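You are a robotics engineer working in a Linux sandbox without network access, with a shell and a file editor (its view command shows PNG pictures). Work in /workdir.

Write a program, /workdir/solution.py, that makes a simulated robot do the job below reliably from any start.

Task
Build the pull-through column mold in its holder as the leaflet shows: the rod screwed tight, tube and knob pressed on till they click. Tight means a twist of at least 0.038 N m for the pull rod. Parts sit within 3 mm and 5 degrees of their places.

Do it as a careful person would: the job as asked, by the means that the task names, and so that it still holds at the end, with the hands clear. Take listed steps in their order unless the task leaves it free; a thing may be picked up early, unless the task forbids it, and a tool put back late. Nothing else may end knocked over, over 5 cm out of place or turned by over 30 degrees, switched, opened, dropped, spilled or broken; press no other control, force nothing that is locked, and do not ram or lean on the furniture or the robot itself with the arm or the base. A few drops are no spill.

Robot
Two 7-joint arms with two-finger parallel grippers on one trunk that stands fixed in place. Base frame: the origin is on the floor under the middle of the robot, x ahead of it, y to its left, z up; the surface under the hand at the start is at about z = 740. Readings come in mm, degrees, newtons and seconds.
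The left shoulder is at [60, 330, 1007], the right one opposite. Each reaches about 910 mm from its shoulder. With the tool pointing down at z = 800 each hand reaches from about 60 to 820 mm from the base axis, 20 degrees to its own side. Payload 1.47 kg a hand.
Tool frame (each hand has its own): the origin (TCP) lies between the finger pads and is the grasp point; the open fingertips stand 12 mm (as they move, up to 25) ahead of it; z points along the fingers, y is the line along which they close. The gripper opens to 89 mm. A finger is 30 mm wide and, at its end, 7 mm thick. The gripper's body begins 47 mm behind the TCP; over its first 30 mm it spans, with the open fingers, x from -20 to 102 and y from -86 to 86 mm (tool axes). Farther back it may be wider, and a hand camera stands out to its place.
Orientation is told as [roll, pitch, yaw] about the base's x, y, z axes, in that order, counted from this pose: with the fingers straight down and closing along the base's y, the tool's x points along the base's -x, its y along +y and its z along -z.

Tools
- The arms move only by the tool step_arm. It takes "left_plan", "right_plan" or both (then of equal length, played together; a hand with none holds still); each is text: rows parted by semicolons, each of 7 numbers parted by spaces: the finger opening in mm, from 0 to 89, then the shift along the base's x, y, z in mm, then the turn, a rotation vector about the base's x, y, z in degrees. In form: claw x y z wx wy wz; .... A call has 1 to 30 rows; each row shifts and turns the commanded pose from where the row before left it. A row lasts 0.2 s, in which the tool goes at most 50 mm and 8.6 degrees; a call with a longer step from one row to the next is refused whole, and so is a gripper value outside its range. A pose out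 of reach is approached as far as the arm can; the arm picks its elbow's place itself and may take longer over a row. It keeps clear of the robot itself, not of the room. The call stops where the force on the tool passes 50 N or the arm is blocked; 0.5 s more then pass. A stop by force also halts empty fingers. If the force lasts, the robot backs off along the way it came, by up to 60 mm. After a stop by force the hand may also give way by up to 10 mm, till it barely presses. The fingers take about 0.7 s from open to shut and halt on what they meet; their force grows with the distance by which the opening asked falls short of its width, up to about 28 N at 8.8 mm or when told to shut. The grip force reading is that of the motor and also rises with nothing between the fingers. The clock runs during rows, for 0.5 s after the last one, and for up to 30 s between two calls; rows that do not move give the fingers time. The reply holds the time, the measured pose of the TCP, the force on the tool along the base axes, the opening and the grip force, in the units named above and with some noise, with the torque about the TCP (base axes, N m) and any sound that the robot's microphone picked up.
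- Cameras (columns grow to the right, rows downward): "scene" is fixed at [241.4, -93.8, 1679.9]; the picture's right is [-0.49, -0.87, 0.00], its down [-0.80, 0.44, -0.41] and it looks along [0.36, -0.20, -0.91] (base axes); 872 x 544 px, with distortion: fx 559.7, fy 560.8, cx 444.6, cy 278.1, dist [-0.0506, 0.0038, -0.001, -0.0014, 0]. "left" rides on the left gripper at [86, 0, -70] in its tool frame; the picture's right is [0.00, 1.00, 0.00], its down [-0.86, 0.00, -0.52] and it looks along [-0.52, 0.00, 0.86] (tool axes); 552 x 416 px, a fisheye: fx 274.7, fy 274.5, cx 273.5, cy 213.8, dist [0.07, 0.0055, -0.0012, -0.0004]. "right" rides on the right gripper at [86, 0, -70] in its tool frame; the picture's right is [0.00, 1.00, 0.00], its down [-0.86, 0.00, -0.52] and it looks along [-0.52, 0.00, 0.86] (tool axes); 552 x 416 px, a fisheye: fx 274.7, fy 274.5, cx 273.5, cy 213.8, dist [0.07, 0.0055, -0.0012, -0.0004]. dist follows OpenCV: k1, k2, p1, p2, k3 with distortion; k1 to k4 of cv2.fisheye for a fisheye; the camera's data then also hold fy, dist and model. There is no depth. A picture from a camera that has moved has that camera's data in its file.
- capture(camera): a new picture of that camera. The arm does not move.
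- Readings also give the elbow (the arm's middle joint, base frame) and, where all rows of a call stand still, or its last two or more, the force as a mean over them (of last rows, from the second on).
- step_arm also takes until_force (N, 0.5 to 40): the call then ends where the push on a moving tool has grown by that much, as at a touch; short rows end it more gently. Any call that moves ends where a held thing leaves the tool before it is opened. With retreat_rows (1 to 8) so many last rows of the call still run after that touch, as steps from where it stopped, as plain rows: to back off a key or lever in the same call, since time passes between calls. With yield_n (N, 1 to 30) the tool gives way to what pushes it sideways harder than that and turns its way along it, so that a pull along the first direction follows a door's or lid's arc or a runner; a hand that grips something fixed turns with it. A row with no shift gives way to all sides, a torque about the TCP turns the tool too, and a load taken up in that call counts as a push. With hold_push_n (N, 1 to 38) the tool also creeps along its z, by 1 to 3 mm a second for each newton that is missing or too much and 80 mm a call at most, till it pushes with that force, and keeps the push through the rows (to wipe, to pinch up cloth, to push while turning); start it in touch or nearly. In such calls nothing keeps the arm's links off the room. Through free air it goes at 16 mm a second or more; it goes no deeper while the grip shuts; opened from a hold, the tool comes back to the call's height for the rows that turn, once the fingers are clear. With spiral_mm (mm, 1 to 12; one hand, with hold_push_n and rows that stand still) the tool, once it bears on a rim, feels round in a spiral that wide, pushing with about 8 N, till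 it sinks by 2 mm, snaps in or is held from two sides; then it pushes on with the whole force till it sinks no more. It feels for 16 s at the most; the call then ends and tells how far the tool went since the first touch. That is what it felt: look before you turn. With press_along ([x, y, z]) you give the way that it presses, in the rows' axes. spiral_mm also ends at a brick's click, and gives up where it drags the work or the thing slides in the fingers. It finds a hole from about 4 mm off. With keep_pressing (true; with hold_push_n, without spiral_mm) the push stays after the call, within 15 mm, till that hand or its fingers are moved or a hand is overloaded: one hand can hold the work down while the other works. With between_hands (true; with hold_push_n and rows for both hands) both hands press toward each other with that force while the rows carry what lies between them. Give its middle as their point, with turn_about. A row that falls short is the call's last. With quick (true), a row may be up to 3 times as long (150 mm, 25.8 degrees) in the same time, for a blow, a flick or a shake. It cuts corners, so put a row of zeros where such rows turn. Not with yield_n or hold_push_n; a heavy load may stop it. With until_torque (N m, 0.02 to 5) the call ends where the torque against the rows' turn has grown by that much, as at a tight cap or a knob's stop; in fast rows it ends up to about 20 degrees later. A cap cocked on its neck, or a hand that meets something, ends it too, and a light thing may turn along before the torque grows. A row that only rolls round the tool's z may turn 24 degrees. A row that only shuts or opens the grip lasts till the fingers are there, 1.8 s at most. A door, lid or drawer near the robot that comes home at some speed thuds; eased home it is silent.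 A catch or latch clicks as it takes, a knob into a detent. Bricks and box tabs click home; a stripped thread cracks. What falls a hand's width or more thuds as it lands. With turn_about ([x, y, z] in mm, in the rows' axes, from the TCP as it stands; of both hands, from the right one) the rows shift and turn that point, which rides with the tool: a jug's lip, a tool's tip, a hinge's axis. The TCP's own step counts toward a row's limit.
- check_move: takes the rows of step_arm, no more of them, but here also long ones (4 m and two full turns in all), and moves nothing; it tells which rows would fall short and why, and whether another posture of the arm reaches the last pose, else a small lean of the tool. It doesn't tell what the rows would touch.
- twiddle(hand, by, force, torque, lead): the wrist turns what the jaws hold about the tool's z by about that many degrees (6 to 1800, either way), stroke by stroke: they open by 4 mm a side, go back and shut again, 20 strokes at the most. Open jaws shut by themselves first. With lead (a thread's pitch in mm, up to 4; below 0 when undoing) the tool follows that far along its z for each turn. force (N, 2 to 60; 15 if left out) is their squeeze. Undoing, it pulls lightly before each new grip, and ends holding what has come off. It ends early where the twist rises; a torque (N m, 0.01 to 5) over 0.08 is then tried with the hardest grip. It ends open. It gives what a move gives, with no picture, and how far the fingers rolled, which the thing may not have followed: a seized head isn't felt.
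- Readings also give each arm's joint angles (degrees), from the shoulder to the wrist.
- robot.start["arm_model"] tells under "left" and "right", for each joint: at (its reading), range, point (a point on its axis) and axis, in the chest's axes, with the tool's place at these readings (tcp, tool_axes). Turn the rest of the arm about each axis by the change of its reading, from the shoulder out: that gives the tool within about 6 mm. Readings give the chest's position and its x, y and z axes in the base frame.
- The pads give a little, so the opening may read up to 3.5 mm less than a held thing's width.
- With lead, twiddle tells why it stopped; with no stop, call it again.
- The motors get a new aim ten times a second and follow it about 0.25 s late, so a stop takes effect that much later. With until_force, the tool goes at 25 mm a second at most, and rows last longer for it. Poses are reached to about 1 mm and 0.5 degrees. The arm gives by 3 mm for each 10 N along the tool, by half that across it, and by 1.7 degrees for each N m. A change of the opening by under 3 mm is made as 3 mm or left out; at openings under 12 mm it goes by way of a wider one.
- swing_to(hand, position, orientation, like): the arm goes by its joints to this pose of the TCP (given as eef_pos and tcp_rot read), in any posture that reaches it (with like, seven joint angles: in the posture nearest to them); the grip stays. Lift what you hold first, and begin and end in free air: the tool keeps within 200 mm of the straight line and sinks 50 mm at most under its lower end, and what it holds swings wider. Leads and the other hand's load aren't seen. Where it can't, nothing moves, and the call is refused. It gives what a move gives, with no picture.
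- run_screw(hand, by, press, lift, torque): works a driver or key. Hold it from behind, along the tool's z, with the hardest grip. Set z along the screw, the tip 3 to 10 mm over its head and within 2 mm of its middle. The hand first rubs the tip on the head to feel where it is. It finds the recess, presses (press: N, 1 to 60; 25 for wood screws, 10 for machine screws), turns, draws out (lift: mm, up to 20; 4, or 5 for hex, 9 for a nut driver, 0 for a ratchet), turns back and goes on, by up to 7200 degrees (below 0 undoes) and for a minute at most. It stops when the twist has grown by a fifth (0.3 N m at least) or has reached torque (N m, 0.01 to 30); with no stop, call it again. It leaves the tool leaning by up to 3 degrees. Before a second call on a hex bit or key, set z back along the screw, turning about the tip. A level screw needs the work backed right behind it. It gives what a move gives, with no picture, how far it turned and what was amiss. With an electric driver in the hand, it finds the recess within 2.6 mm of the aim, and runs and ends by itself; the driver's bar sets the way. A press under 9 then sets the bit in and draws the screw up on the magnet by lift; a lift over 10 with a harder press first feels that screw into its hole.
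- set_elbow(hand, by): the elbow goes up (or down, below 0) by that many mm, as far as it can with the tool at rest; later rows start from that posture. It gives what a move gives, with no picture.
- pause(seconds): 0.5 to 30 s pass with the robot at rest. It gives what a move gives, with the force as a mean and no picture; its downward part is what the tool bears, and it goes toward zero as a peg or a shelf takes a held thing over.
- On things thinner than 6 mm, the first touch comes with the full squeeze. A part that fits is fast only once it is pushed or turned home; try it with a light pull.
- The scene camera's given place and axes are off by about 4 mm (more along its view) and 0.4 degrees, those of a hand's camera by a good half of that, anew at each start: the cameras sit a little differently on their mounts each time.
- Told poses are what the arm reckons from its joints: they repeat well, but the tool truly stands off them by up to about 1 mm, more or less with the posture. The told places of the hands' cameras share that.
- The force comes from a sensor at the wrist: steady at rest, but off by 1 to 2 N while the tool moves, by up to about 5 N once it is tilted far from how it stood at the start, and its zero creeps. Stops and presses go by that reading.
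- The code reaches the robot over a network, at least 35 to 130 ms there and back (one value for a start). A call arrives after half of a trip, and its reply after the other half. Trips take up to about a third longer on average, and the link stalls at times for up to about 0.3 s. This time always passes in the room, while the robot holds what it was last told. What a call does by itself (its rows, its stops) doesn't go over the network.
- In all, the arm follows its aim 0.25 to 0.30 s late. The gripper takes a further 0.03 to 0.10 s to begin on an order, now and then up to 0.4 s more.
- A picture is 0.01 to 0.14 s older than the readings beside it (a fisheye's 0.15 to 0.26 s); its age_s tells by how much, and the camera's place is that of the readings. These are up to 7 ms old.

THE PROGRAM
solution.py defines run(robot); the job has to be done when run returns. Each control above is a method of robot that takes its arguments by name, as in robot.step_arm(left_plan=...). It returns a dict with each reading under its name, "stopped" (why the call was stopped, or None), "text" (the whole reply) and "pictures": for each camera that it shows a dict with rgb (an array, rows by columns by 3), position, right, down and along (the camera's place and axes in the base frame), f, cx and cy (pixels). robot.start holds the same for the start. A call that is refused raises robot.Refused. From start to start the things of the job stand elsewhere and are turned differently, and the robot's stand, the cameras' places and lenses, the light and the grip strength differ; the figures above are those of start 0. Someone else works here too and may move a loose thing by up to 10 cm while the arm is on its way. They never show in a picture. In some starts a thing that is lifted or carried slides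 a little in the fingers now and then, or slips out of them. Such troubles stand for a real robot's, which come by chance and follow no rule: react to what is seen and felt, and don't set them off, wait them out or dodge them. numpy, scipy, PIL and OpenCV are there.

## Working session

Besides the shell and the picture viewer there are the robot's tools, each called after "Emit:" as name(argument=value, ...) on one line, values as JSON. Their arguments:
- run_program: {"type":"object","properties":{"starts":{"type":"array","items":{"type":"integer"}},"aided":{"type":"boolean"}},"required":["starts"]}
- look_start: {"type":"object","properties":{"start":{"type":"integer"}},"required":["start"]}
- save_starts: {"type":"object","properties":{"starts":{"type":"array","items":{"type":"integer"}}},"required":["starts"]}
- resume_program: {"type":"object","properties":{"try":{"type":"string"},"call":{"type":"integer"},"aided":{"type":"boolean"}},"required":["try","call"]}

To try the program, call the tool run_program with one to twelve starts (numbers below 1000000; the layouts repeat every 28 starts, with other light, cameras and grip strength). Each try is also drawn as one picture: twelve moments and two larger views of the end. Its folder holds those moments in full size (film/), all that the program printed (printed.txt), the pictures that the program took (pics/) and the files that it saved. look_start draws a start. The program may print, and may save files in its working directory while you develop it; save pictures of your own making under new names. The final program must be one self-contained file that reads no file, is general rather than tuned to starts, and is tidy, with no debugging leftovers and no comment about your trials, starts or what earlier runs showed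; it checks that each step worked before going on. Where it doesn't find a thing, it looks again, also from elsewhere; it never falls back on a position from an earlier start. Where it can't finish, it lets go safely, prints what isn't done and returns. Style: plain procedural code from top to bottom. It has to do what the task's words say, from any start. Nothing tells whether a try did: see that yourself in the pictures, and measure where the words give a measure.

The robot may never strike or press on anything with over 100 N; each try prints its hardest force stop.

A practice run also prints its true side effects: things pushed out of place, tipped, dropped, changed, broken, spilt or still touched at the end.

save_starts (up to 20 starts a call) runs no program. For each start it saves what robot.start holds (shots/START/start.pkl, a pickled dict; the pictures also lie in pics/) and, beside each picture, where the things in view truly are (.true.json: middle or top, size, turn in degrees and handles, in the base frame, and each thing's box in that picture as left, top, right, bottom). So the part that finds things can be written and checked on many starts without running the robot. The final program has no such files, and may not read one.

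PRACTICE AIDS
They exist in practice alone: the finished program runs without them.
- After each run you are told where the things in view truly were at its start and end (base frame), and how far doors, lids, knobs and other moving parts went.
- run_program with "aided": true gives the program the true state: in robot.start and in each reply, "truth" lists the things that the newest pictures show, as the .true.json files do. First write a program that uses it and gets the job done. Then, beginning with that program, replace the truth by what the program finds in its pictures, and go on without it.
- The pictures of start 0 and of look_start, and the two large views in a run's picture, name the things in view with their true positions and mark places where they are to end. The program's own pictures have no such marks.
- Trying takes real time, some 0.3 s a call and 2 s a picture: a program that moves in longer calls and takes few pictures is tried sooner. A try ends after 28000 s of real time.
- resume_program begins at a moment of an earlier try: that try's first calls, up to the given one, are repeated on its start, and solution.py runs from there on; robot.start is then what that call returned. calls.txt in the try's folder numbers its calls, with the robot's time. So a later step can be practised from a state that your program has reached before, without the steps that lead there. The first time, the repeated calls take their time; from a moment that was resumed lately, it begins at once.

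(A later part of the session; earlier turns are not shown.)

```bash
cd /workdir && sed -n 300,372p v.py
```

```text
                                      gradient.T @ (weight * miss) + stiffness @ numbers)
            numbers, miss = numbers + change, miss + gradient @ change
    owner = np.concatenate([np.full(len(edge[0]), k) for k, edge in edges.items()])
    good = clear * (np.abs(miss) < 0.9)
    np.add.at(lengths, owner, np.c_[good, 1 - good] * length[:, None])
    return numbers, lengths


def fit(name, pose, views, leeway, axes=np.eye(4), others=None, reaches=(6, 4, 2, 1.5, 1.5)):
    """Fit a thing's pose to pictures, with leeway along and about some axes through its middle.

    Returns the pose, the share of its edges that fit, and their length less half of those that do not,
    counted in lengths of its outline.
    """
    pivot = axes.copy()
    pivot[:3, 3] = middle_of(name, pose)
    cameras = [to_camera(view) for view in views]
    others = {other: where for other, where in (now.poses if others is None else others).items() if other != name}

    def moved(numbers):
        return pivot @ frame(numbers[:3], numbers[3:]) @ inv(pivot) @ pose

    numbers, lengths = align([(view, name, others) for view in views],
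                             lambda numbers: np.array(cameras) @ moved(numbers), leeway, reaches)
    pose = moved(numbers)
    good, bad = lengths.sum(0)
    rim = sum(cv2.arcLength(outline(pixels(view, apply(pose, MODEL[name]["corners"]))), True)
              for view, length in zip(views, lengths) if length.any())
    return pose, good / (good + bad + 1), (good - bad / 2) / (rim + 1)


def edge_nearness(view):
    """For each pixel and each of eight directions: how near a picture shows an edge that runs that way."""
    slopes = np.array([cv2.Sobel(view["image"], cv2.CV_32F, 1 - axis, axis) for axis in (0, 1)])
    right, down = np.take_along_axis(slopes, norm(slopes, axis=0).argmax(-1)[None, ..., None], -1)[..., 0]
    edges = cv2.Canny(np.int16(right), np.int16(down), 12, 24, L2gradient=True) > 0
    ways = [np.abs(np.sin(np.arctan2(down, right) - way * np.pi / 8)) > 0.92 for way in range(8)]
    return np.stack([np.exp(-(ndimage.distance_transform_edt(~(edges & way)) / 1.8) ** 2) for way in ways], -1)


def overlap(name, pose, views, shifts, on_table=False):
    """For each shift of a thing: how far the pictures show its colour inside its outline and not around it."""
    model = MODEL[name]
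    coloured = 30 if name == "block" else 0  # the block's sides mirror the table
    surface, corners = (points[points[:, 2] >= coloured] for points in (model["surface"], model["corners"]))
    surface, corners = apply(pose, surface[::len(surface) // 70 + 1]), apply(pose, corners)
    middle = middle_of(name, pose)
    sums = np.zeros((4, len(shifts)))
    for view in views:
        inside, rim = pixels(view, surface), outline(pixels(view, corners))
        run = np.r_[0, np.cumsum(norm(np.roll(rim, -1, 0) - rim, axis=1))]
        rim = np.array([np.interp(np.arange(32) / 32 * run[-1], run, [*axis, axis[0]]) for axis in rim.T]).T
        outward = unit(np.roll(rim, -1, 0) - np.roll(rim, 1, 0))[:, ::-1] * (1, -1)
        moves = (pixels(view, middle + shifts) - pixels(view, middle))[:, None]
        for row, places in ((0, inside + unit(rim.mean(0) - inside) + moves), (2, rim + 2.5 * outward + moves)):
            free, value = value_at(view["free"], places), value_at(view[COLOUR[name]], places)
            if row and on_table:
                value = 0.7 * value + 0.3 * (1 - value_at(view["table"], places))
            sums[row:row + 2] += (free * value).mean(1), free.mean(1)
    return sums[0] / (sums[1] + 0.1) - (sums[2] + 0.05) / (sums[3] + 0.1)


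def rod_ends(pose, view, shifts):
    """For each shift of the rod, which has no colour of its own: how clearly a picture shows both its ends over the cup."""
    near_side = 2.5 * unit(inv(to_camera(view) @ pose)[:3, 3] * (1, 1, 0))

    def along(image, heights, side):
        return value_at(image, pixels(view, apply(pose, np.outer(heights, UP) + side) + shifts[:, None])).mean(1)

    coloured = np.maximum(view["teal"], view["orange"])
    top = norm(along(view["image"], (151, 153), -near_side) - along(view["image"], (156.5, 158), -near_side), axis=1)
    tip = along(coloured, range(-14, -2, 2), near_side) - along(coloured, range(2, 26, 4), near_side)
    return along(view["free"], [158], -near_side) * ramp(top, 10, 60) + tip
```

```bash
cd /workdir && cat p.py
```

```text
# ---------------------------------------------------------------- planning

SHOULDER = np.array([60.0, -330, 1007])
REST = {"left": [380, 380, 1100], "right": [420, -450, 1080]}
WIDE = 89
STAND_OFF = 65

# The ways to grip each part: its width there, the opening that holds it and the one that is then read (cup and
# cone are soft), and some spots, the best first: a height on its axis, and how far the fingers reach beyond that.
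Grip = collections.namedtuple("Grip", "width asked held spots")
GRIPS = {
    "cup": [Grip(57.4, 48, 49.5, [(19, 7), (19, 4), (19, 1), (9, 5)])],
    "screen": [Grip(15, 0, 14.6, [(15, 7), (15, 5), (15, 2)]), Grip(42.2, 0, 42.2, [(2, 4)])],
    "rod": [Grip(8, 0, 8, [(135, 18), (125, 8), (125, 2)])],
    "tube": [Grip(50, 0, 50, [(72, 15), (72, 8), (88, 8), (55, 12)])],
    "lid": [Grip(50, 0, 50.3, [(11, 9), (11, 7), (11, 4), (11, 0)])],
    "cone": [Grip(51.4, 47, 50, [(39, 15), (39, 8), (39, 4), (30, 5), (30, 0)])],
    "knob": [Grip(23.7, 0, 23.7, [(12, 9), (12, 6), (12, 2), (8, -2)])],
}
# The tilts at which a part is let go on the table, so that it comes to rest no worse than it lay.
PARKED = {"cup": [0, 90], "screen": [0, 45, 128], "rod": [90], "tube": [90], "lid": [0, 90], "cone": [0, 62, 90], "knob": [0, 90]}

# The rims that each part passes on its way in, from the top down: the thing that bears the rim, the rim's height
# on that thing, how far the part then still sinks, and how much of that may be left for it to count as past.
Rim = collections.namedtuple("Rim", "base height depth past")
RIMS = {
    "cup": [Rim("holder", 20, 10, 4)],
    "screen": [Rim("cup", 9, 4, 1.6)],
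    "rod": [Rim("screen", 20, 4, 1.6)],
    "tube": [Rim("cup", 25, 15, 7)],
    "lid": [Rim("tube", 100, 6, 4.3)],
    "cone": [Rim("rod", 145, 55, 22), Rim("lid", 16, 14, 7)],
    "knob": [Rim("rod", 155, 9, 3.6)],
}
# How far a part sinks beyond that when it is screwed or pressed home.
HOME = {"rod": 6, "tube": 1, "knob": 1}


def hand_pose(place, yaw=180, tilt=(0, 0)):
    return frame(place, (*tilt, 0)) @ frame(turn=(0, 0, yaw)) @ DOWN


def raised(pose, height):
    return frame(height * UP) @ pose


def backed(tool, distance=STAND_OFF):
    return tool @ frame(-distance * UP)


def yaw_of(pose):
    return np.degrees(np.arctan2(pose[1, 0] - pose[0, 1], pose[0, 0] + pose[1, 1]))


def bearing(tool):
    return np.degrees(np.arctan2(*(tool[:3, 3] - SHOULDER)[1::-1]))


def numbers_of(tool):
    """A tool pose as its place, its yaw within the wrist's range and its tilt."""
    tilt = unit(np.cross(tool[:3, 2], UP)) * tilt_of(tool @ DOWN)
    return np.r_[tool[:3, 3], (yaw_of(tool @ DOWN) - bearing(tool)) % 360 + bearing(tool), tilt[:2]]


def path_through(tools, step, turn=7):
    """Tool poses that lead from the first of some through the others, in even steps."""
    path = [tools[0]]
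    for start, end in itertools.pairwise(map(numbers_of, tools)):
        count = int(max(norm((end - start)[:3]) / step, norm((end - start)[3:]) / turn)) + 1
        path += [hand_pose(row[:3], row[3], row[4:]) for row in np.linspace(start, end, count + 1)[1:]]
    return path


def strain(tool):
    """How near a tool pose lies to a limit of the right arm: under 1 if it is safely within reach."""
    ahead = tool[:3, 2]
    forearm = flange = backed(tool, 246.6)[:3, 3] - SHOULDER
    for _ in range(3):
        outward = unit(forearm - forearm @ ahead * ahead)
        wrist = flange - 76.3 * outward
        line, length = unit(wrist), norm(wrist)
        droop = np.arccos(min((length ** 2 + 351.1 ** 2 - 297.7 ** 2) / (2 * length * 351.1), 1)) + np.radians(12.75)
        forearm = np.cos(droop) * line - np.sin(droop) * unit(UP - line[2] * line)
    cosines = forearm @ ahead, unit(np.cross(forearm, ahead)) @ unit(np.cross(UP, line)), outward @ tool[:3, 0]
    bend, swivel, roll = np.degrees(np.arccos(np.clip(cosines, -1, 1)))
    twist = abs(numbers_of(tool)[3] - bearing(tool) - 180)
    return max((length - 520) / 120, (48 - bend) / 30, swivel / 155, roll / 160, twist / 140,
               (350 - norm(wrist[:2])) / 150, (260 - wrist[0]) / 150, tilt_of(tool @ DOWN) / 70)


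def obstacles(*ignored):
    return np.r_[now.clutter, surfaces(name for name in now.poses if name not in ignored)]


def clearance(boxes, pose, points):
    """The least distance, up to 20 mm, from boxes in a pose's frame to some points."""
    points = apply(inv(pose), points)
    points = points[((points > boxes.min((0, 1)) - 20) & (points < boxes.max((0, 1)) + 20)).all(1)]
    return norm(np.maximum(np.maximum(boxes[:, :1] - points, points - boxes[:, 1:]), 0), axis=2).min(initial=20)


def headroom(boxes, pose):
    return apply(pose, box_corners(boxes))[..., 2].min() - now.table


def seat_pose(name, rim=None):
    """Where a part comes to lie, upright under the last of its rims or under another one."""
    base, height, depth, _ = rim or RIMS[name][-1]
    return frame(apply(now.poses[base], height * UP) - depth * UP, (0, 0, yaw_of(now.poses[base])))


def top_of_column():
    return max(apply(now.poses[name], MODEL[name]["corners"])[:, 2].max() for name in ["holder", *now.built])


def best_hand(name, grip, hold, poses, lift, loose, fixed):
    """The best way to apply a grip to a part in one of some poses: its cost, the tool's pose, the opening and that pose.

    The hold is the tool's pose in the part's frame, up to the part's symmetry.  The hand keeps well away from
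    loose points, may come close to fixed ones, and can lift the part that far.
    """
    width, _, held, _ = grip
    options = []
    for pose, turn in itertools.product(poses, range(0, 360, 15 if name in ROUND else 90)):
        tool = pose @ frame(turn=(0, 0, turn)) @ hold
        if tool[2, 2] < -0.3 and headroom(hand_boxes(held), tool) > 1.5 and strain(tool) < 1:
            worst = max(strain(tool), strain(backed(tool)), strain(raised(tool, lift)))
            if worst < 1:
                options.append((worst ** 4 + abs(numbers_of(tool)[3] - 180) / 600, tool, pose))
    best = (np.inf, None, None, None)
    for cost, tool, pose in sorted(options, key=lambda option: option[0]):
        if cost + 0.37 >= best[0]:
            break
        own = np.r_[fixed, apply(pose, MODEL[name]["surface"])]
        if clearance(hand_boxes(held + 3), tool, fixed) < 1:
            continue
        for play in (14, 7):
            swept = hand_boxes(width + play) - [STAND_OFF * UP, 0 * UP]
            if clearance(swept, tool, own) > 1.2:
                room = min(clearance(np.r_[swept, hand_boxes(held), hand_boxes(WIDE) - STAND_OFF * UP], tool, loose), 15)
                total = cost + 4 / max(room, 0.01) + 1.5 / play
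                if room > 1.5 and total < best[0]:
                    best = (total, tool, width + play, pose)
    return best


def holds_for(name):
    """All ways to hold a part, as cost, grip and the tool's pose in the part's frame; the last take it with a corner of the pads."""
    holds = []
    for kind, grip in enumerate(GRIPS[name]):
        spots = [(height, depth, 0) for height, depth in grip.spots]
        spots += [(grip.spots[0][0], depth, side * (15.5 - depth)) for depth in (5, 2.5, 1.5) for side in (-1, 1)]
        for (rank, (height, depth, aside)), pitch in itertools.product(enumerate(spots), range(-165, 181, 15)):
            if depth > 0 or abs(abs(pitch) - 90) > 20:
                hold = frame(height * UP, (0, pitch, 0)) @ DOWN @ frame((aside, 0, depth - fingertip(grip.held)))
                holds.append((3 * kind + 0.25 * rank + abs(aside) / 5 + (pitch / 50) ** 2 + abs(pitch) / 60, grip, hold))
    return sorted(holds, key=lambda option: option[0])


def plan_move(name, goals, lift, ignored=()):
    """The best way to take a part to one of some poses, or None."""
    pose, fixed = now.poses[name], ["holder", *now.built]
    starts = [pose, flipped(name, pose)] if name in EITHER_WAY_UP else [pose]
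    loose, fixed = obstacles(name, *fixed, *ignored), surfaces(fixed)
    best, plan = np.inf, None
    for cost, grip, hold in holds_for(name):
        if cost + 0.75 < best:
            take_cost, take, opening, start = best_hand(name, grip, hold, starts, 45, loose, fixed)
            if cost + take_cost + 0.37 < best:
                put_cost, put, release, goal = best_hand(name, grip, hold, goals, lift, loose, fixed)
                if cost + take_cost + put_cost < best:
                    best = cost + take_cost + put_cost
                    plan = types.SimpleNamespace(name=name, grip=grip, hold=hold, start=start, take=take, opening=opening,
                                                 goal=goal, put=put, release=release)
    trace("plan", name, best, plan and (numbers_of(plan.take), plan.opening, numbers_of(plan.put), plan.release, plan.hold[:3, 3]))
    return plan


def parking_places(name):
    """Some open places on the table that the hand reaches with ease, the best first."""
    floor = now.open_floor.copy()
    taken = surfaces(set(now.poses) - {name})
    floor[np.clip(np.searchsorted(FLOOR_X, taken[:, 0]), 0, len(FLOOR_X) - 1),
          np.clip(np.searchsorted(FLOOR_Y, taken[:, 1]), 0, len(FLOOR_Y) - 1)] = False
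    cells = grid(FLOOR_X, FLOOR_Y)
    room = np.minimum(4 * ndimage.distance_transform_edt(floor).ravel(), 110)
    worth = room - np.abs(norm(cells - SHOULDER[:2], axis=1) - 500) / 3 - np.abs(cells[:, 1] - SHOULDER[1]) / 10
    places = []
    for _ in range(3):
        places.append(cells[worth.argmax()])
        worth[norm(cells - places[-1], axis=1) < 80] = -np.inf
    return places


def parking_moves(name, tilts):
    """Ways to set a part down in the open at one of some tilts, the best first."""
    for tilt, place in itertools.product(tilts, parking_places(name)):
        goals = [resting(name, tilt, yaw, place) for yaw in range(0, 360 if tilt else 1, 45)]
        while plan := plan_move(name, goals, 45):
            yield plan
            goals = [goal for goal in goals if goal is not plan.goal]


def next_move(name):
    """The move that brings a part to its seat, or else one that turns it over or clears the way for that."""
    seat = seat_pose(name)
    lift = top_of_column() + 25 - seat[2, 3]
    plan = plan_move(name, [seat], lift)
    if plan:
        return plan, True
    ends = np.array([middle_of(name, now.poses[name]), seat[:3, 3]])[:, :2]
    beside = [other for other in ORDER if other in now.poses and other not in (name, *now.built)
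              and norm(ends - middle_of(other, now.poses[other])[:2], axis=1).min() < 170]
    for part in (name, *beside):
        if part == name or plan_move(name, [seat], lift, [part]):
            for plan in parking_moves(part, PARKED[part]):
                before, now.poses[part] = now.poses[part], plan.goal
                helps = plan_move(name, [seat], lift)
                now.poses[part] = before
                if helps:
                    return plan, False
    for part in (name, *beside):
        pose = now.poses[part]
        for plan in parking_moves(part, sorted({*PARKED[part], *RESTS[part]})):
            if tilt_of(plan.goal) < tilt_of(pose) - 30 or norm(middle_of(part, plan.goal) - middle_of(part, pose)) > 50:
                return plan, False
    raise Mishap(f"no grip reaches the {name}")


def route(goal):
    """Two tool poses by way of which the hand and its load get to a goal, as directly as leaves room."""
    points = obstacles(now.load)

    def room(tool):
        shapes = [(hand_boxes(now.opening), tool)]
        if now.load:
            model = MODEL[now.load]
            shapes.append((np.array([[model["middle"] - model["half"], model["middle"] + model["half"]]]), tool @ now.held))
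        return min(min(clearance(boxes, pose, points), headroom(boxes, pose)) for boxes, pose in shapes)

    wanted = min(15, room(now.aim), room(goal)) - 1
    options = []
    for rise, pull, upright in sorted(itertools.product((0, 30, 70, 120, 180, 250), (0, 50, 110), (0, 1)), key=sum):
        height = max(now.aim[2, 3], goal[2, 3], min(max(now.aim[2, 3], goal[2, 3]) + rise, 1080))
        vias = [hand_pose((*(end[:2] + pull * unit(SHOULDER[:2] - end[:2])), height), end[3], (0, 0) if upright else end[4:])
                for end in map(numbers_of, (now.aim, goal))]
        path = path_through([now.aim, *vias, goal], 25)[1:]
        options.append((min(min(room(tool), wanted + 200 * (1.05 - strain(tool))) for tool in path), vias))
        if options[-1][0] >= wanted:
            break
    trace("route", rise, pull, upright, wanted, options[-1][0])
    return max(options, key=lambda option: option[0])[1]
```

```bash
cd /workdir && cat t.py
```

```text
# ---------------------------------------------------------------- moving and looking

def note(reply):
    """Keep the readings of a reply, and tell why its call was stopped."""
    now.tool = frame(reply["right_eef_pos"], Rotation.from_euler("xyz", reply["right_tcp_rot"], degrees=True).as_rotvec(degrees=True)) @ DOWN
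    now.opening, now.squeeze = reply["right_opening"], reply["right_grip_force"]
    now.force = np.array(reply["right_contact_force"], float)
    now.heard = reply.get("heard") or now.heard
    return reply["stopped"]


def holding():
    return abs(now.opening - now.grip.held) < 3 and now.squeeze > 2.5


def send(rows, **options):
    """Play rows with the right hand; tells whether they were stopped."""
    stopped = None
    while rows and not stopped:
        stopped = note(now.robot.step_arm(right_plan=";".join(rows[:30]), **options))
        rows = rows[30:]
    if stopped:
        now.aim = now.tool
    if now.load and not holding():
        name, now.load = now.load, None
        raise Mishap(f"the {name} has slipped from the fingers")
    return bool(stopped)


def move(*goals, step=45, pressing=False, **options):
    """Move the tool through some poses; tells whether it was stopped on the way."""
    rows = [" ".join(f"{number:.3f}" for number in (now.claw, *(end - start)[:3, 3], *turn_of(end @ inv(start))))
            for start, end in itertools.pairwise(path_through([now.aim, *goals], step))]
    now.aim = goals[-1]
    stopped = send(rows, **options)
    if not stopped and not pressing:
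        aim, reached = numbers_of(now.aim), numbers_of(now.tool)
        aim += (reached - aim) * (0.25 if norm(reached - aim) < 2.5 else 1)
        now.aim = hand_pose(aim[:3], aim[3], aim[4:])
    return stopped


def set_claw(opening, gently=False):
    if opening != now.claw:
        now.claw = opening
        send([f"{opening + more:.1f} 0 0 0 0 0 0" for more in ((12, 8, 4, 0, 0) if gently else [0])])


def travel(goal):
    """Take the hand to a pose in free air."""
    if move(*route(goal), goal):
        raise Mishap("the hand was stopped on its way")
    for _ in range(2):
        if norm((now.tool - goal)[:3]) > 1.5:
            move(goal)
    if norm((now.tool - goal)[:3]) > 4:
        raise Mishap("the hand did not get where it should")


def creep(goal, force, step=5):
    """Move the tool in a line, but not against something; tells whether it got there."""
    return not (move(goal, step=step, until_force=force) and move(goal, step=1, until_force=force))


def withdraw(goal):
    """Take the hand away from what it touches."""
    if all(move(goal, step=8) for _ in range(3)):
        raise Mishap("the hand does not come free")


def look():
    """A picture from the hand at rest."""
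    note(now.robot.pause(seconds=0.5))
    view = dict(now.robot.capture(camera="right")["pictures"]["right"], tool=now.tool, opening=now.opening)
    if now.wood is not None:
        develop(view, 2 if now.load else 5)
    return view


def look_from(tools):
    views = []
    for tool in tools:
        travel(tool)
        views.append(look())
    return views


def survey(shift=0):
    """Pictures of the whole table from above."""
    places = [(480, -560), (480, -330), (480, -100), (690, -100), (690, -330), (690, -560)]
    return look_from(hand_pose((x - abs(shift), y + shift, now.table + 300), 180 + shift / 2, (0, -15)) for x, y in places)


def swing_to_rest(hand):
    """Bring a hand to its resting place, with the elbow up and the wrist in the middle of its range."""
    note(now.robot.swing_to(hand=hand, position=REST[hand], orientation=[0, 0, 180], like=[0, 0, 0, 100, 0, 90, 0]))
    now.aim = now.tool


def get_ready(robot):
    """Bring the left hand out of the way and the right one into its working posture."""
    now.robot, now.heard, now.claw, now.load, now.wood = robot, "", WIDE, None, None
    now.table, now.poses, now.built, now.clutter = 740, {}, [], np.zeros((0, 3))
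    note(robot.start)
    picture = robot.start["pictures"]["right"]
    axes = Rotation.from_matrix(np.transpose([picture[key] for key in ("right", "down", "along")]))
    now.mount = inv(now.tool) @ frame(picture["position"], axes.as_rotvec(degrees=True))
    robot.step_arm(**{f"{hand}_plan": ";".join([f"{WIDE} 0 0 {max(1080 - robot.start[hand + '_eef_pos'][2], 0) / 8:.1f} 0 0 0"] * 8)
                      for hand in ("left", "right")})
    for hand in REST:
        swing_to_rest(hand)


def find_holder(shift):
    """Find the holder and calibrate the camera on it; returns all pictures taken."""
    views = survey(shift)
    now.wood = wood_colour(views)
    for view in views:
        develop(view, 12)
    holder, sure = search("holder", views, table_cells(views)[1])
    if sure < SURE:
        raise Mishap("the holder is not to be seen")
    views += look_from(hand_pose(holder[:3, 3] + (-15, 0, 205), yaw) for yaw in (90, 180, 270))
    now.poses["holder"] = holder
    if min(calibrate(views) for _ in range(2)) < 0.45:
        del now.poses["holder"]
        raise Mishap("the pictures of the holder do not agree")
    for view in views:
        develop(view)
    now.poses["holder"] = fit("holder", now.poses["holder"], views[-3:], (2, 2, 2, 0.001, 0.001, 1))[0]
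    now.table = now.poses["holder"][2, 3]
    trace("holder", now.poses["holder"][:3, 3], yaw_of(now.poses["holder"]))
    return views


def near_seat(name, views):
    """The pose in which the pictures show a part in its seat or on a rim above it, and how sure that is."""
    heights = {0, -HOME.get(name, 0), *(rim.depth for rim in RIMS[name])} - {-1}
    fits = [fit(name, raised(seat_pose(name), height), views, (1, 1, 1, 1, 1, 1), reaches=(4, 3, 2, 1.5)) for height in heights]
    pose, share, evidence = max(fits, key=lambda result: result[1])
    trace("near_seat", name, (inv(seat_pose(name)) @ pose)[:3, 3], turn_of(inv(seat_pose(name)) @ pose), [f[1] for f in fits], evidence, overlap(name, pose, views, np.zeros((1, 3))))
    return pose, 2.3 * share if name == "rod" else share + overlap(name, pose, views, np.zeros((1, 3)))[0] + 0.3


def find(name, views, floor, thorough):
    """The likeliest pose of a thing, or None, and how sure that is."""
    finds = [rod_in_block(views) if name == "rod" else search(name, views, floor)]
    if thorough and name in ORDER:
        finds.append(rod_fallen(views, floor) if name == "rod" else search_askew(name, views, floor))
    if name == ORDER[len(now.built)]:
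        finds.append(near_seat(name, views))
    pose, sure = max(finds, key=lambda result: result[1])
    trace("stock", name, [f[1] for f in finds], pose is not None and (middle_of(name, pose), tilt_of(pose), yaw_of(pose)))
    return flipped(name, pose) if name in EITHER_WAY_UP and sure and pose[2, 2] < 0 else pose, sure


def take_stock(views):
    """Check the column, find the block and the loose parts, the plain cases first, and map everything else."""
    now.poses = {name: now.poses[name] for name in ("holder", *now.built)}
    while now.built and near_seat(now.built[-1], views)[1] < 0.9 * SURE:
        del now.poses[now.built.pop()]
    table, floor = table_cells(views)
    loose = [name for name in ("screen", "cup", "lid", "knob", "tube", "block", "cone", "rod") if name not in now.built]
    for thorough in (False, True):
        for name in loose:
            if name not in now.poses and (thorough or name != ORDER[len(now.built)]):
                pose, sure = find(name, views, floor, thorough)
                if sure > SURE * (1 if thorough else 1.25):
                    now.poses[name] = pose
    map_clutter(views, table)


def inspect(name):
    """Look at a part in the column from two sides."""
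    top = apply(seat_pose(name), 2 * MODEL[name]["middle"])
    place = (*top[:2], max(top[2] + 60, top_of_column() + 30))
    yaws = (180, 110) if numbers_of(now.aim)[3] > 150 else (110, 180)
    tools = [hand_pose(place, yaw) for yaw in yaws]
    while min(clearance(hand_boxes(WIDE), tool, obstacles()) for tool in tools) < 12:
        tools = [raised(tool, 20) for tool in tools]
    set_claw(WIDE)
    now.poses[name], sure = near_seat(name, look_from(tools))
    if sure < SURE:
        del now.poses[name]
        raise Mishap(f"the {name} is not to be seen in its seat")


def height_over_seat(name, pose):
    """How high a part stands over its seat, or infinity if it is beside it or askew."""
    off = inv(seat_pose(name)) @ pose
    return off[2, 3] if norm(off[:2, 3]) < 2.5 and tilt_of(off) < 4 else np.inf


# ---------------------------------------------------------------- handling the parts

def locate(name):
    """Look at a part from where the hand is; returns how it lies off the pose it was thought to have."""
    view, before = look(), now.poses[name]
    pose, share, evidence = fit(name, before, [view], (3, 3, 0.3, 0.7, 0.7, 3))
    trace("locate", name, middle_of(name, pose) - middle_of(name, before), turn_of(pose @ inv(before)), share, evidence, overlap(name, pose, [view], np.zeros((1, 3))))
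    if share < 0.45:
        raise Mishap(f"the {name} is no longer where it was")
    now.poses[name] = pose
    return pose @ inv(before)


def reach_for(name, tool, opening):
    """Bring the open fingers round a part; returns the tool's pose."""
    set_claw(WIDE)
    travel(backed(tool))
    tool = locate(name) @ tool
    set_claw(opening)
    move(backed(tool, STAND_OFF - 10))
    if not creep(tool, 4):
        trace("bump", (inv(tool) @ now.tool)[:3, 3], now.force)
        move(backed(tool), step=10)
        raise Mishap(f"the fingers met something on their way to the {name}")
    return tool


def pick_up(plan):
    name, now.grip, now.poses[plan.name] = plan.name, plan.grip, plan.start
    reach_for(name, plan.take, plan.opening)
    pose = now.poses[name]
    set_claw(plan.grip.asked, gently=plan.grip.asked > 0)
    trace("gripped", name, now.opening, now.squeeze, now.force, (inv(now.tool) @ pose @ frame(plan.hold[:3, 3] * UP))[:3, 3])
    if not holding():
        set_claw(plan.opening)
        move(backed(now.aim), step=10)
        raise Mishap(f"the fingers did not close on the {name}")
    now.load, now.held, now.taken = name, inv(now.tool) @ pose, (now.tool, plan.opening)
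    del now.poses[name]
    lift = 45
    if norm((middle_of(name, pose) - seat_pose("cup")[:3, 3])[:2]) < 30:
        lift = max(lift, top_of_column() + 25 - apply(pose, MODEL[name]["corners"])[:, 2].min())
    if move(raised(now.aim, lift), step=5, until_force=15):
        raise Mishap(f"the {name} does not come free")


def squeezed(pose):
    """The pose of the part in the fingers, with the narrowing that the grip gives a soft one."""
    narrow = np.diag([1, now.grip.held / now.grip.width if now.grip.asked else 1, 1, 1])
    return now.tool @ narrow @ inv(now.tool) @ pose


def slid_pose(view, start, fitted):
    """The pose into which the part in the fingers has slid, if the picture fits that far better than another one."""
    name, axes = now.load, now.tool[:3, :3]
    spins = range(-21, 22, 3) if name == "screen" else [0]
    turns = grid(np.arange(-10, 11) * 85 / norm(MODEL[name]["half"]), spins)
    poses = [turned(name, start @ frame(turn=spin * UP), pitch * axes[:, 1]) for pitch, spin in turns]
    shifts = grid(range(-15, 16), [0], range(-12, 21)) @ axes.T
    pads = apply(now.tool, (fingertip(now.opening) - 10) * UP)
    slides = (np.array([apply(pose @ inv(start), pads) for pose in poses])[:, None] + shifts - pads) @ axes
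    scores = likeness(name, poses, view, shifts) - norm(slides * (3, 0, 0.5), axis=2) - (10 * turns.any(1) + (norm(turns, axis=1) / 4) ** 2)[:, None]
    pose, shift = np.unravel_index(scores.argmax(), scores.shape)
    unmoved = likeness(name, [start, fitted], view, np.zeros((1, 3))).max()
    trace("slid?", name, unmoved, scores.max(), slides[pose, shift], turns[pose])
    return frame(shifts[shift]) @ poses[pose] if scores.max() > unmoved + 5 + 0.2 * abs(unmoved) else None


def sight_load(view):
    """Measure the part in the fingers; tells whether it has slid in them."""
    name, start = now.load, squeezed(now.tool @ now.held)
    axes = np.eye(4)
    axes[:3, :3] = np.c_[np.cross(now.tool[:3, 1], start[:3, 2]), now.tool[:3, 1], start[:3, 2]]
    leeway = (0.5, 0.2, 0.3, 0.15, 0.15, 1 if name == "screen" else 0.15)
    pose, share, _ = fit(name, start, [view], leeway, axes)
    guess, slid = slid_pose(view, start, pose), False
    if guess is not None:
        other, more, _ = fit(name, guess, [view], np.add(leeway, (0.5, 0, 0.5, 0, 20 / MODEL[name]["half"][2], 0)), axes, reaches=(3, 2, 1.5, 1.5))
        pose, slid = (other, True) if more > share - 0.05 else (pose, False)
    held = inv(now.tool) @ pose @ inv(start) @ now.tool @ now.held
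    trace("load", name, (held - now.held)[:3, 3], turn_of(held @ inv(now.held)), more if slid else share)
    now.held = held
    return slid


def sight_rim(view, rim):
    """Measure the part in the fingers and the rim that it has to pass in one picture, so that their errors cancel."""
    name, base = now.load, rim.base
    load, below = now.tool @ now.held, now.poses[base]
    pivot = frame(middle_of(name, load) - now.tool[:3, 3]) @ now.tool
    centre = apply(below, rim.height * UP)

    def moved(numbers):
        return (pivot @ frame(numbers[:3], numbers[3:6]) @ inv(pivot),
                frame(centre + (*numbers[6:8], 0), numbers[8:]) @ frame(-centre) @ below)

    def poses_for(numbers):
        shift, pose = moved(numbers)
        return to_camera(view) @ np.array([shift @ squeezed(load), pose])

    others = {other: pose for other, pose in now.poses.items() if other != base}
    items = [(view, name, now.poses), (view, base, {**others, name: squeezed(load)})]
    numbers, lengths = align(items, poses_for, (0.2, 0.1, 0.3, 0.05, 0.05, 0.05, 0.15, 0.15, 0.03, 0.03, 0.2), (5, 3, 2, 1.5, 1.5))
    trace("rim", base, numbers, lengths[:, 0] / (lengths.sum(1) + 1))
    if lengths[1, 0] > 0.4 * lengths[1].sum():
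        shift, now.poses[base] = moved(numbers)
        now.held = inv(now.tool) @ shift @ load


def tool_for(goal, tool):
    """The tool's pose, near a given one, in which the part in the fingers has a pose or one just like it."""
    turn = yaw_of(inv(goal) @ tool @ now.held)
    return goal @ frame(turn=(0, 0, turn if now.load in ROUND else 90 * round(turn / 90))) @ inv(now.held)


def let_go(opening):
    name, now.load = now.load, None
    now.poses[name] = now.tool @ now.held
    set_claw(opening)
    move(backed(now.aim), step=15)


def set_down(goal, tool, opening):
    """Put the part in the fingers on the table in some pose, with the tool about in another."""
    travel(raised(tool_for(goal, tool), 35))
    sight_load(look())
    tool = tool_for(goal, tool)
    move(raised(tool, 12), step=5)
    creep(raised(tool, -5), 3, 1)
    let_go(opening)


def likeliest_seat(misses):
    """Where a seat most likely lies (x, y, yaw), after the part has stopped short of it at some places and heights.

    On a rim's chamfer it stops the higher, the farther off it is.
    """
    span, round_part = np.arange(-15, 16) / 5, now.load in ROUND
    seats = grid(span, span, [0] if round_part else span[9:22:2])
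    chance = np.exp(-((seats / (1, 1, 0.5)) ** 2).sum(1) / 2)
    if misses:
        off = np.abs(seats[:, None] - np.array(misses)[:, :3])
        away = norm(off[..., :2], axis=2) if round_part else off[..., :2].max(2) + off[..., 2] / 2
        chance *= (1 - 0.7 * np.exp(-(away / 0.6) ** 2)).prod(1)
        levels = [np.array(misses)[:, 3] - np.minimum(away, chamfer) for chamfer in (0, 1.5, 3)]
        chance *= sum((1 / (1 + ((level.T - level.mean(1)) / 0.4) ** 2)).prod(0) for level in levels)
    return seats[chance.argmax()]


def pass_rim(rim, misses):
    """Try the part in the fingers on a rim a few times, lightly, till it sinks past it."""
    name, seat, depth = now.load, seat_pose(now.load, rim), rim.depth
    for _ in range(5):
        x, y, yaw = likeliest_seat(misses)
        tool = tool_for(seat @ frame((x, y, 0), (0, 0, yaw)), now.tool)
        if min(clearance(hand_boxes(now.opening), tool, obstacles(rim.base)), 50 * (1.1 - strain(tool))) < 0.1:
            raise Mishap(f"the {name} has slid too far in the fingers")
        height = (now.tool @ now.held - seat)[2, 3]
        move(raised(now.aim, 2), raised(tool, height + 2))
        if height > depth + 55:
            creep(raised(tool, depth + 15), 3)
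            return
        if height > depth + 6:
            move(raised(tool, depth + 4), step=3, until_force=3)
        touched = move(raised(tool, -6), step=1, until_force=3)
        off = inv(seat) @ now.tool @ now.held
        height = off[2, 3]
        trace("feel", name, (x, y, yaw), (*off[:2, 3], (yaw_of(off) + 45) % 90 - 45, height), now.force)
        if not touched:  # it went down beside its seat
            move(raised(now.aim, depth + 30), step=10)
        elif name == "rod" and height > depth + 3:  # it has slid down in the fingers
            now.held = inv(now.tool) @ raised(now.tool @ now.held, depth - height)
        else:
            misses.append((*off[:2, 3], (yaw_of(off) + 45) % 90 - 45, height))
        if not rim.past < height < depth + 3:
            return


def feel_in(tool):
    """Bring the part in the fingers into its seat, with the tool about in some pose."""
    name, misses, last = now.load, [], None
    travel(raised(tool_for(seat_pose(name), tool), top_of_column() + 25 - seat_pose(name)[2, 3]))
    for _ in range(16):
        view = look()
        slid = sight_load(view)
        height = (now.tool @ now.held - seat_pose(name))[2, 3]
        if height < RIMS[name][-1].past:
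            trace("seated", name, height, now.force)
            return
        rim = RIMS[name][0 if height > RIMS[name][0].depth - 8 else -1]
        if slid or rim != last or not 0 < len(misses) < 30:
            misses, last = [], rim
            sight_rim(view, rim)
        pass_rim(rim, misses)
    raise Mishap(f"the {name} does not go into its seat")


def bring(name):
    """Bring a part into its seat."""
    for _ in range(5):
        if name not in now.poses:
            raise Mishap(f"the {name} is not to be seen")
        if height_over_seat(name, now.poses[name]) < 2:
            return
        plan, to_seat = next_move(name)
        pick_up(plan)
        if to_seat:
            feel_in(plan.put)
            let_go(plan.release)
            inspect(name)
        else:
            set_down(plan.goal, plan.put, plan.release)
            set_claw(WIDE)
            take_stock(survey())
    raise Mishap(f"the {name} does not stay in its seat")


def screw_tight():
    """Turn the rod into the screen's hub till it resists well over the twist asked for."""
    top = apply(now.poses["rod"], 155 * UP)
    reach_for("rod", hand_pose(top + (fingertip(8) - 30) * UP), 24)
    for _ in range(6):
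        reply = now.robot.twiddle(hand="right", by=1800, lead=1, torque=0.06)
        tight = "twist" in (note(reply) or "") and abs(reply["fingers rolled"]) < 120
        trace("twiddle", reply["stopped"], reply["fingers rolled"], numbers_of(now.tool))
        if tight:
            break
    now.aim, now.claw = now.tool, now.opening
    set_claw(24)
    move(backed(now.aim), step=15)
    inspect("rod")
    if not tight or height_over_seat("rod", now.poses["rod"]) > 2 - HOME["rod"]:
        raise Mishap("the rod is not screwed tight")


def press_home(name):
    """Press on a part with the fingertips, step by step and without drifting aside, till it clicks.

    On the tube they lie across two corners, since they would slip off a wall.
    """
    pose = now.poses[name]
    opening, yaw = (44, 135 + yaw_of(pose) % 90) if name == "tube" else (0, 180)
    tool = hand_pose(apply(pose, 2 * MODEL[name]["middle"]) + fingertip(opening) * UP, yaw)
    travel(raised(tool, STAND_OFF))
    set_claw(opening)
    move(raised(tool, 5), step=10)
    move(raised(tool, -5), step=1, until_force=3)
    start, aim, rest = numbers_of(now.tool), numbers_of(now.aim), now.aim
    for _ in range(21):
        drift = numbers_of(now.tool) - start
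        trace("press", name, drift, now.force, now.opening, now.heard)
        home = "snap" in now.heard or now.force[2] > 39
        if home or norm(drift[:3]) > 6:
            break
        aim += (*(0.2 * now.force[:2]), -2, 0, 0, 0) - drift * (0.5, 0.5, 0, 0, 0.7, 0.7)
        move(hand_pose(aim[:3], aim[3], aim[4:]), pressing=True)
    withdraw(raised(rest, STAND_OFF))
    inspect(name)
    if not home or height_over_seat(name, now.poses[name]) > 2:
        raise Mishap(f"the {name} has not clicked home")


def install(name):
    now.heard = ""
    bring(name)
    if name == "rod":
        screw_tight()
    elif name in HOME and "snap" not in now.heard:
        press_home(name)
    now.poses[name] = raised(now.poses[name], -height_over_seat(name, now.poses[name]) - HOME.get(name, 0))
    now.built.append(name)


def recover():
    """Bring the hand to rest, empty; a part still in it goes back to where it was taken."""
    if now.load:
        tool, opening = now.taken
        move(raised(now.aim, max(top_of_column() + 25 - (now.tool @ now.held)[2, 3], 0)), step=10)
        move(*route(raised(tool, 45)), raised(tool, 45))
        creep(raised(now.aim, tool[2, 3] - now.aim[2, 3] - 10), 3, 2)
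        let_go(opening)
    set_claw(WIDE)
    if move(*route(hand_pose(REST["right"])), hand_pose(REST["right"])):
        raise Mishap("the hand was stopped on its way")
    swing_to_rest("right")


def run(robot):
    get_ready(robot)
    failures = 0
    while len(now.built) < len(ORDER) and failures < 7:
        try:
            if failures or not now.built:
                recover()
                shift = (0, 0, 50, -50)[failures % 4]
                take_stock(survey(shift) if "holder" in now.poses else find_holder(shift))
            install(ORDER[len(now.built)])
            failures = 0
        except (Mishap, robot.Refused) as mishap:
            print(f"Mishap: {mishap}.")
            trace("MISHAP", mishap)
            failures += 1
    try:
        recover()
    except (Mishap, robot.Refused) as mishap:
        print(f"Mishap: {mishap}.")
    if len(now.built) < len(ORDER):
        print("Not in place:", ", ".join(ORDER[len(now.built):]))
    else:
        print("The column mold is built.")
```

```bash
cd /workdir && cat dev.py; cat chaos.py; cat rep.py; cat summ.py; cat n2.py; cat res.py; cat off.py; ls runs | tail -30
```

```text
import pickle, time, traceback
np.set_printoptions(precision=2, suppress=True, linewidth=250)
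def fmt(a):
    if isinstance(a, (float, np.floating)): return '%.2f' % a
    if isinstance(a, np.ndarray): return '[' + ' '.join('%.2f' % x for x in a.ravel()) + ']'
    if isinstance(a, (list, tuple)): return '(' + ' '.join(map(fmt, a)) + ')'
    return str(a)
def trace(*a):
    line = '%d ' % getattr(getattr(now, 'robot', None), 'n', 0) + ' '.join(map(fmt, a))
    with open('log.txt', 'a') as f: f.write(line + '\n')
class Rec:
    def __init__(s, robot, n=0):
        s.r = robot; s.start = robot.start; s.Refused = robot.Refused; s.n = n
        s.f = open('rec.pkl', 'wb'); pickle.dump(('start', {'n': n}, dict(robot.start)), s.f)
    def __getattr__(s, k):
        def call(**kw):
            r = getattr(s.r, k)(**kw); s.n += 1
            pickle.dump((k, kw, dict(r)), s.f); s.f.flush()
            if r.get('stopped') and 'changed by' not in r['stopped']: trace('STOP', r['stopped'][:150])
            if r.get('heard'): trace('HEARD', r['heard'])
            return r
        return call
def state():
    return {k: tuple(v) if k == 'grip' else v for k, v in now.__dict__.items() if k != 'robot'}
def snapped(fn):
    def call(*a, **kw):
        with open('snaps.pkl', 'ab') as f: pickle.dump((now.robot.n, fn.__name__, [x for x in a if isinstance(x, str)], state()), f)
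        return fn(*a, **kw)
    return call
for _k in ('bring', 'screw_tight', 'press_home', 'take_stock', 'feel_in', 'inspect', 'locate', 'recover', 'next_move'):
    globals()[_k] = snapped(globals()[_k])
_run = run
def run(robot):
    try: _run(Rec(robot))
    except Exception: print(traceback.format_exc()[-900:]); trace('CRASH')


import sys
CHAOS = dict.fromkeys(ORDER, 1)
_travel = travel
def travel(goal):
    if now.load and sys._getframe(1).f_code.co_name == 'feel_in' and CHAOS.get(now.load, 0) > 0:
        CHAOS[now.load] -= 1
        rng = np.random.default_rng(int(abs(now.tool[:3, 3].sum() * 1000)))
        path = path_through([now.aim, *route(goal), goal], 45)
        k = min(int(rng.uniform(0.1, 1.15) * len(path)), len(path) - 1)
        rows = [" ".join(f"{x:.3f}" for x in (now.claw if i < k - 1 else min(now.grip.width + 14, 89), *(b - a)[:3, 3], *turn_of(b @ inv(a)))) for i, (a, b) in enumerate(itertools.pairwise(path[:k + 2]))]
        now.aim = path[:k + 2][-1]; now.claw = min(now.grip.width + 14, 89)
        trace('DROP', now.load, k, len(path), (path[k] @ now.held)[:3, 3] - seat_pose(now.load)[:3, 3])
        send(rows + [f'{now.claw} 0 0 0 0 0 0'] * 2)
    _travel(goal)
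"""offline access to a recorded run: state(run, n) restores what the program knew"""
from off import *
def records(d):
    R=[];f=open(f'/workdir/runs/{d}'+'/rec.pkl','rb')
    try:
        while True: R.append(pickle.load(f))
    except EOFError: return R
class End(BaseException): pass
class Fake:
    class Refused(Exception): pass
    def __init__(s,R,upto): s.R=R;s.start=R[0][2];s.n=0;s.upto=upto
    def __getattr__(s,k):
        def call(**kw):
            if s.n>=min(s.upto,len(s.R)-1): raise End('end')
            if s.R[s.n+1][0]!=k: raise End(f'diverged at {s.n+1}: {k} vs {s.R[s.n+1][0]}')
            s.n+=1;return s.R[s.n][2]
        return call
def replay(d,upto=10**6):
    try: run(Fake(records(d),upto))
    except End as e: print(e)
def view_at(R,n):
    note(R[n-1][2]);v=dict(R[n][2]['pictures']['right'],tool=now.tool,opening=now.opening);develop(v);return v
def zoom(v,poses,name,half=None):
    c=silhouette(v,name,poses[name]);return overlay(v,poses,c=(c.max(0)+c.min(0))/2,half=half or np.ptp(c,axis=0).max()*.65+10,others=poses)
def detail(v,name,pose,c,half,others={},size=600):
    z=size/2/half;M=np.array([[z,0,size/2-z*c[0]],[0,z,size/2-z*c[1]]]);im=cv2.warpAffine(bright(v),M,(size,size),flags=cv2.INTER_CUBIC)
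    P=to_camera(v)@pose;pt,al=edges_in_view(v,name,P,{k:w for k,w in others.items() if k!=name})
    if len(pt):
        f,ac,cl,ln=match_edges(v,apply(P,pt),al@P[:3,:3].T,1.5)
        for u,g,a,k in zip(project(v,apply(P,pt)),f,ac,cl):
            cv2.circle(im,tuple(np.round((M[:,:2]@u+M[:,2])*16).astype(int)),20,(0,255,0) if k>.5 and abs((u-g)@a)<.9 else (0,0,255) if k>.5 else (255,0,0),-1,cv2.LINE_AA,4)
    return im
from res import snaps
def restore(d,n,fn=None):
    st=[s for s in snaps(d) if s[0]==n and fn in (None,s[1])][0][3]
    now.__dict__.update(pickle.loads(pickle.dumps(st)))
    if hasattr(now,'grip'): now.grip=Grip(*now.grip)
def caps(R,a,b):
    n0=R[0][1].get('n',0);return [n for n in range(a,b+1) if 0<n-n0<len(R) and R[n-n0][0]=='capture']
def view_at(R,n):
    n-=R[0][1].get('n',0);note(R[n-1][2]);v=dict(R[n][2]['pictures']['right'],tool=now.tool,opening=now.opening);develop(v);return v

def truth_at(R,n):
    n-=R[0][1].get('n',0);T={}
    for k in range(max(n-18,0),n+1):
        t=R[k][2].get('truth')
        for x in (t['things'] if isinstance(t,dict) else t or []): T[x['name']]=x
    return T
def stock(d,n,R=None):
    R=R or records(d);restore(d,n,'take_stock');C=caps(R,1,n);C=C if len(C)==9 else C[-6:]
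    return [view_at(R,c) for c in C],truth_at(R,n)
def crop(v,p,half=60,size=400):
    c=pixels(v,np.array(p,float));z=size/2/half
    return cv2.warpAffine(bright(v),np.array([[z,0,size/2-z*c[0]],[0,z,size/2-z*c[1]]]),(size,size),flags=cv2.INTER_CUBIC)
import sys,glob,re
for d in sorted(glob.glob(f'/workdir/runs/{sys.argv[1]}*'),key=lambda d:int(d.split('start')[1])):
    L=[l.rstrip().split(' ',2) for l in open(d+'/log.txt')];out=[];k_=0;f=''
    for l in L:
        n,k=l[:2];r=l[2] if len(l)>2 else ''
        if k=='feel': k_+=1
        elif k=='press': f=re.findall(r'\[(.*?)\]',r)[1].split()[2][:-3]
        elif k=='seated': out.append(r.split()[0]+':%d/%.1f'%(k_,float(r.split()[1])));k_=0
        elif k=='MISHAP': out.append(f'<<{n} {r}>>') if 'slipped' not in r else out.append(f'<<{n} slip>>')
        elif k=='STOP' and 'twist at' not in r and 'left the tool' not in r: out.append(f'<{n} STOP {r[:90]}>')
        elif k=='HEARD': out.append('*'+r+f);f=''
        elif k in('bump','CRASH','DROP'): out.append(f'<{n} {k} {r}>')
        elif k=='load':
            v=[list(map(float,x.split())) for x in re.findall(r'\[(.*?)\]',r)]
            if max(map(abs,v[0]))>1.5 or max(map(abs,v[1]))>1.5 or float(r.split()[-1])<.4: out.append(f'<{n} load {r}>')
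    print(d.split('_')[-1],L[-1][0],' '.join(out))
from rep import *
d=sys.argv[1];R=records(d)
for n in range(int(sys.argv[2]),int(sys.argv[3])+1):
    k,kw,r=R[n]
    rows=kw.get('right_plan','');tot=np.array([list(map(float,x.split())) for x in rows.split(';')]).sum(0)[1:] if rows else ''
    print(n,k,len(rows.split(';')),fmt(tot),kw.get('until_force',''),'t',r.get('time_s'),r.get('right_eef_pos'),r.get('right_contact_force'),r.get('right_opening'),r.get('right_grip_force'),(r.get('stopped') or '')[:100])
"""res.py RUN N FN exp.py : builds solution.py that restores the snapshot and runs exp.py's experiment()"""
import sys,pickle,base64,zlib
def snaps(d):
    f=open(f'/workdir/runs/{d}/snaps.pkl','rb');S=[]
    try:
        while True: S.append(pickle.load(f))
    except EOFError: return S
if __name__=='__main__':
    S=snaps(sys.argv[1])
    if len(sys.argv)==2: print(' '.join(f"{n}:{fn}{'.'+a[0] if a else ''}" for n,fn,a,_ in S if fn not in('locate','inspect','next_move')));sys.exit()
    st=[s for s in S if s[0]==int(sys.argv[2]) and s[1]==sys.argv[3]][0]
    code=''.join(open(f).read() for f in ('v.py','p.py','t.py','dev.py'))
    code+='''
import base64, zlib
SNAP = %r
def carry_on():
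    global get_ready
    get_ready = lambda robot: None
    _run(now.robot)
def run(robot):
    now.__dict__.update(pickle.loads(zlib.decompress(base64.b64decode(SNAP))))
    if hasattr(now, 'grip'): now.grip = Grip(*now.grip)
    now.robot = Rec(robot, %d)
    try: experiment()
    except Exception: print(traceback.format_exc()[-900:]); trace('CRASH')
'''%(base64.b64encode(zlib.compress(pickle.dumps(st[3]))).decode(),st[0])+open(sys.argv[4]).read()
    open('solution.py','w').write(code)
import pickle,sys,time,glob,os
for _f in 'vpt': exec(compile(open(f'/workdir/{_f}.py').read(),_f+'.py','exec'))
np.set_printoptions(precision=2,suppress=True,linewidth=200)
def fmt(a):
    if isinstance(a,(float,np.floating)): return '%.2f'%a
    if isinstance(a,np.ndarray): return '['+' '.join('%.2f'%x for x in a.ravel())+']'
    if isinstance(a,(list,tuple)): return '('+' '.join(map(fmt,a))+')'
    return str(a)
SHOW=set()
def trace(*a):
    if a[0] in SHOW or 'all' in SHOW: print(getattr(getattr(now,'robot',None),'n',0),*map(fmt,a))
TN={'cup':'foot cup','lid':'guide lid','screen':'pattern screen','knob':'pull knob','tube':'square tube','cone':'pouring cone','block':'parts block','rod':'pull rod'}
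def loadview(f):
    p=pickle.load(open(f,'rb'));T=np.eye(4);T[:3,:3]=p['tcp'][1];T[:3,3]=p['tcp'][0]
    C=np.eye(4);C[:3,:3]=Rotation.from_matrix(np.array([p['right'],p['down'],p['along']]).T).as_matrix();C[:3,3]=p['position']
    p['tool']=T;p['cam']=C;p.setdefault('opening',88.8);return p
def setup(V,margin=12):
    now.mount=inv(V[0]['tool'])@V[0]['cam'];now.table=740;now.poses={};now.built=[];now.load=None
    now.wood=wood_colour(V)
    for v in V: develop(v,margin)
def truth(V):
    T={}
    for v in V:
        for t in (v['truth']['things'] if isinstance(v['truth'],dict) else v['truth']): T[t['name']]=t
    return T
def classes(v):
    im=sum(v[k][...,None]*np.array(c) for k,c in dict(teal=(255,255,0),orange=(0,128,255),brown=(0,0,200),black=(200,0,200),pale=(255,255,255),table=(0,110,0)).items())
    return np.clip(im*(.4+.6*v['free'][...,None]),0,255).astype(np.uint8)
def bright(v): return np.clip((np.maximum(v['image'],0)/230.)**.7*255,0,255).astype(np.uint8)[:,:,::-1].copy()
def overlay(v,poses,z=1,c=None,half=None,others=None):
    if c is None: M=np.array([[z,0,0],[0,z,0.]]);size=(int(552*z),int(416*z))
    else: z=200/half;M=np.array([[z,0,200-z*c[0]],[0,z,200-z*c[1]]]);size=(400,400)
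    im=cv2.warpAffine(bright(v),M,size,flags=cv2.INTER_CUBIC)
    for n,T in (poses.items() if isinstance(poses,dict) else poses):
        P=to_camera(v)@T;pt,_=edges_in_view(v,n,P,{k:w for k,w in (others if others is not None else now.poses).items() if k!=n})
        for u in project(v,apply(P,pt)): cv2.circle(im,tuple(np.round((M[:,:2]@u+M[:,2])*16).astype(int)),10,(0,0,255),-1,cv2.LINE_AA,4)
    return im
def sheet(ims,f='/workdir/w/a.png',n=3):
    ims=list(ims)
    while len(ims)%n: ims.append(ims[0]*0)
    cv2.imwrite(f,np.vstack([np.hstack(ims[k:k+n]) for k in range(0,len(ims),n)]))
def topmap(z=1.4):
    im=np.zeros((*FLOOR_SHAPE,3),np.uint8);im[now.open_floor]=(0,70,0)
    C=now.clutter[np.argsort(now.clutter[:,2])];im[((C[:,0]-160)//4).astype(int),((C[:,1]+900)//4).astype(int)]=cv2.applyColorMap(np.clip((C[:,2]-740)*2,0,255).astype(np.uint8)[None],cv2.COLORMAP_JET)[0]
    C=surfaces(now.poses);im[((C[:,0]-160)//4).astype(int),((C[:,1]+900)//4).astype(int)]=160
    return cv2.resize(im[::-1,::-1],None,fx=z,fy=z)
027_start21
027_start22
027_start23
027_start24
027_start25
027_start26
028_start18
028_start19
028_start22
028_start23
028_start27
028_start28
029_start19
029_start23
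029_start29
029_start30
029_start31
029_start32
029_start33
029_start4
030_start29
030_start34
030_start35
030_start36
030_start37
030_start38
030_start39
030_start40
030_start41
030_start42
```

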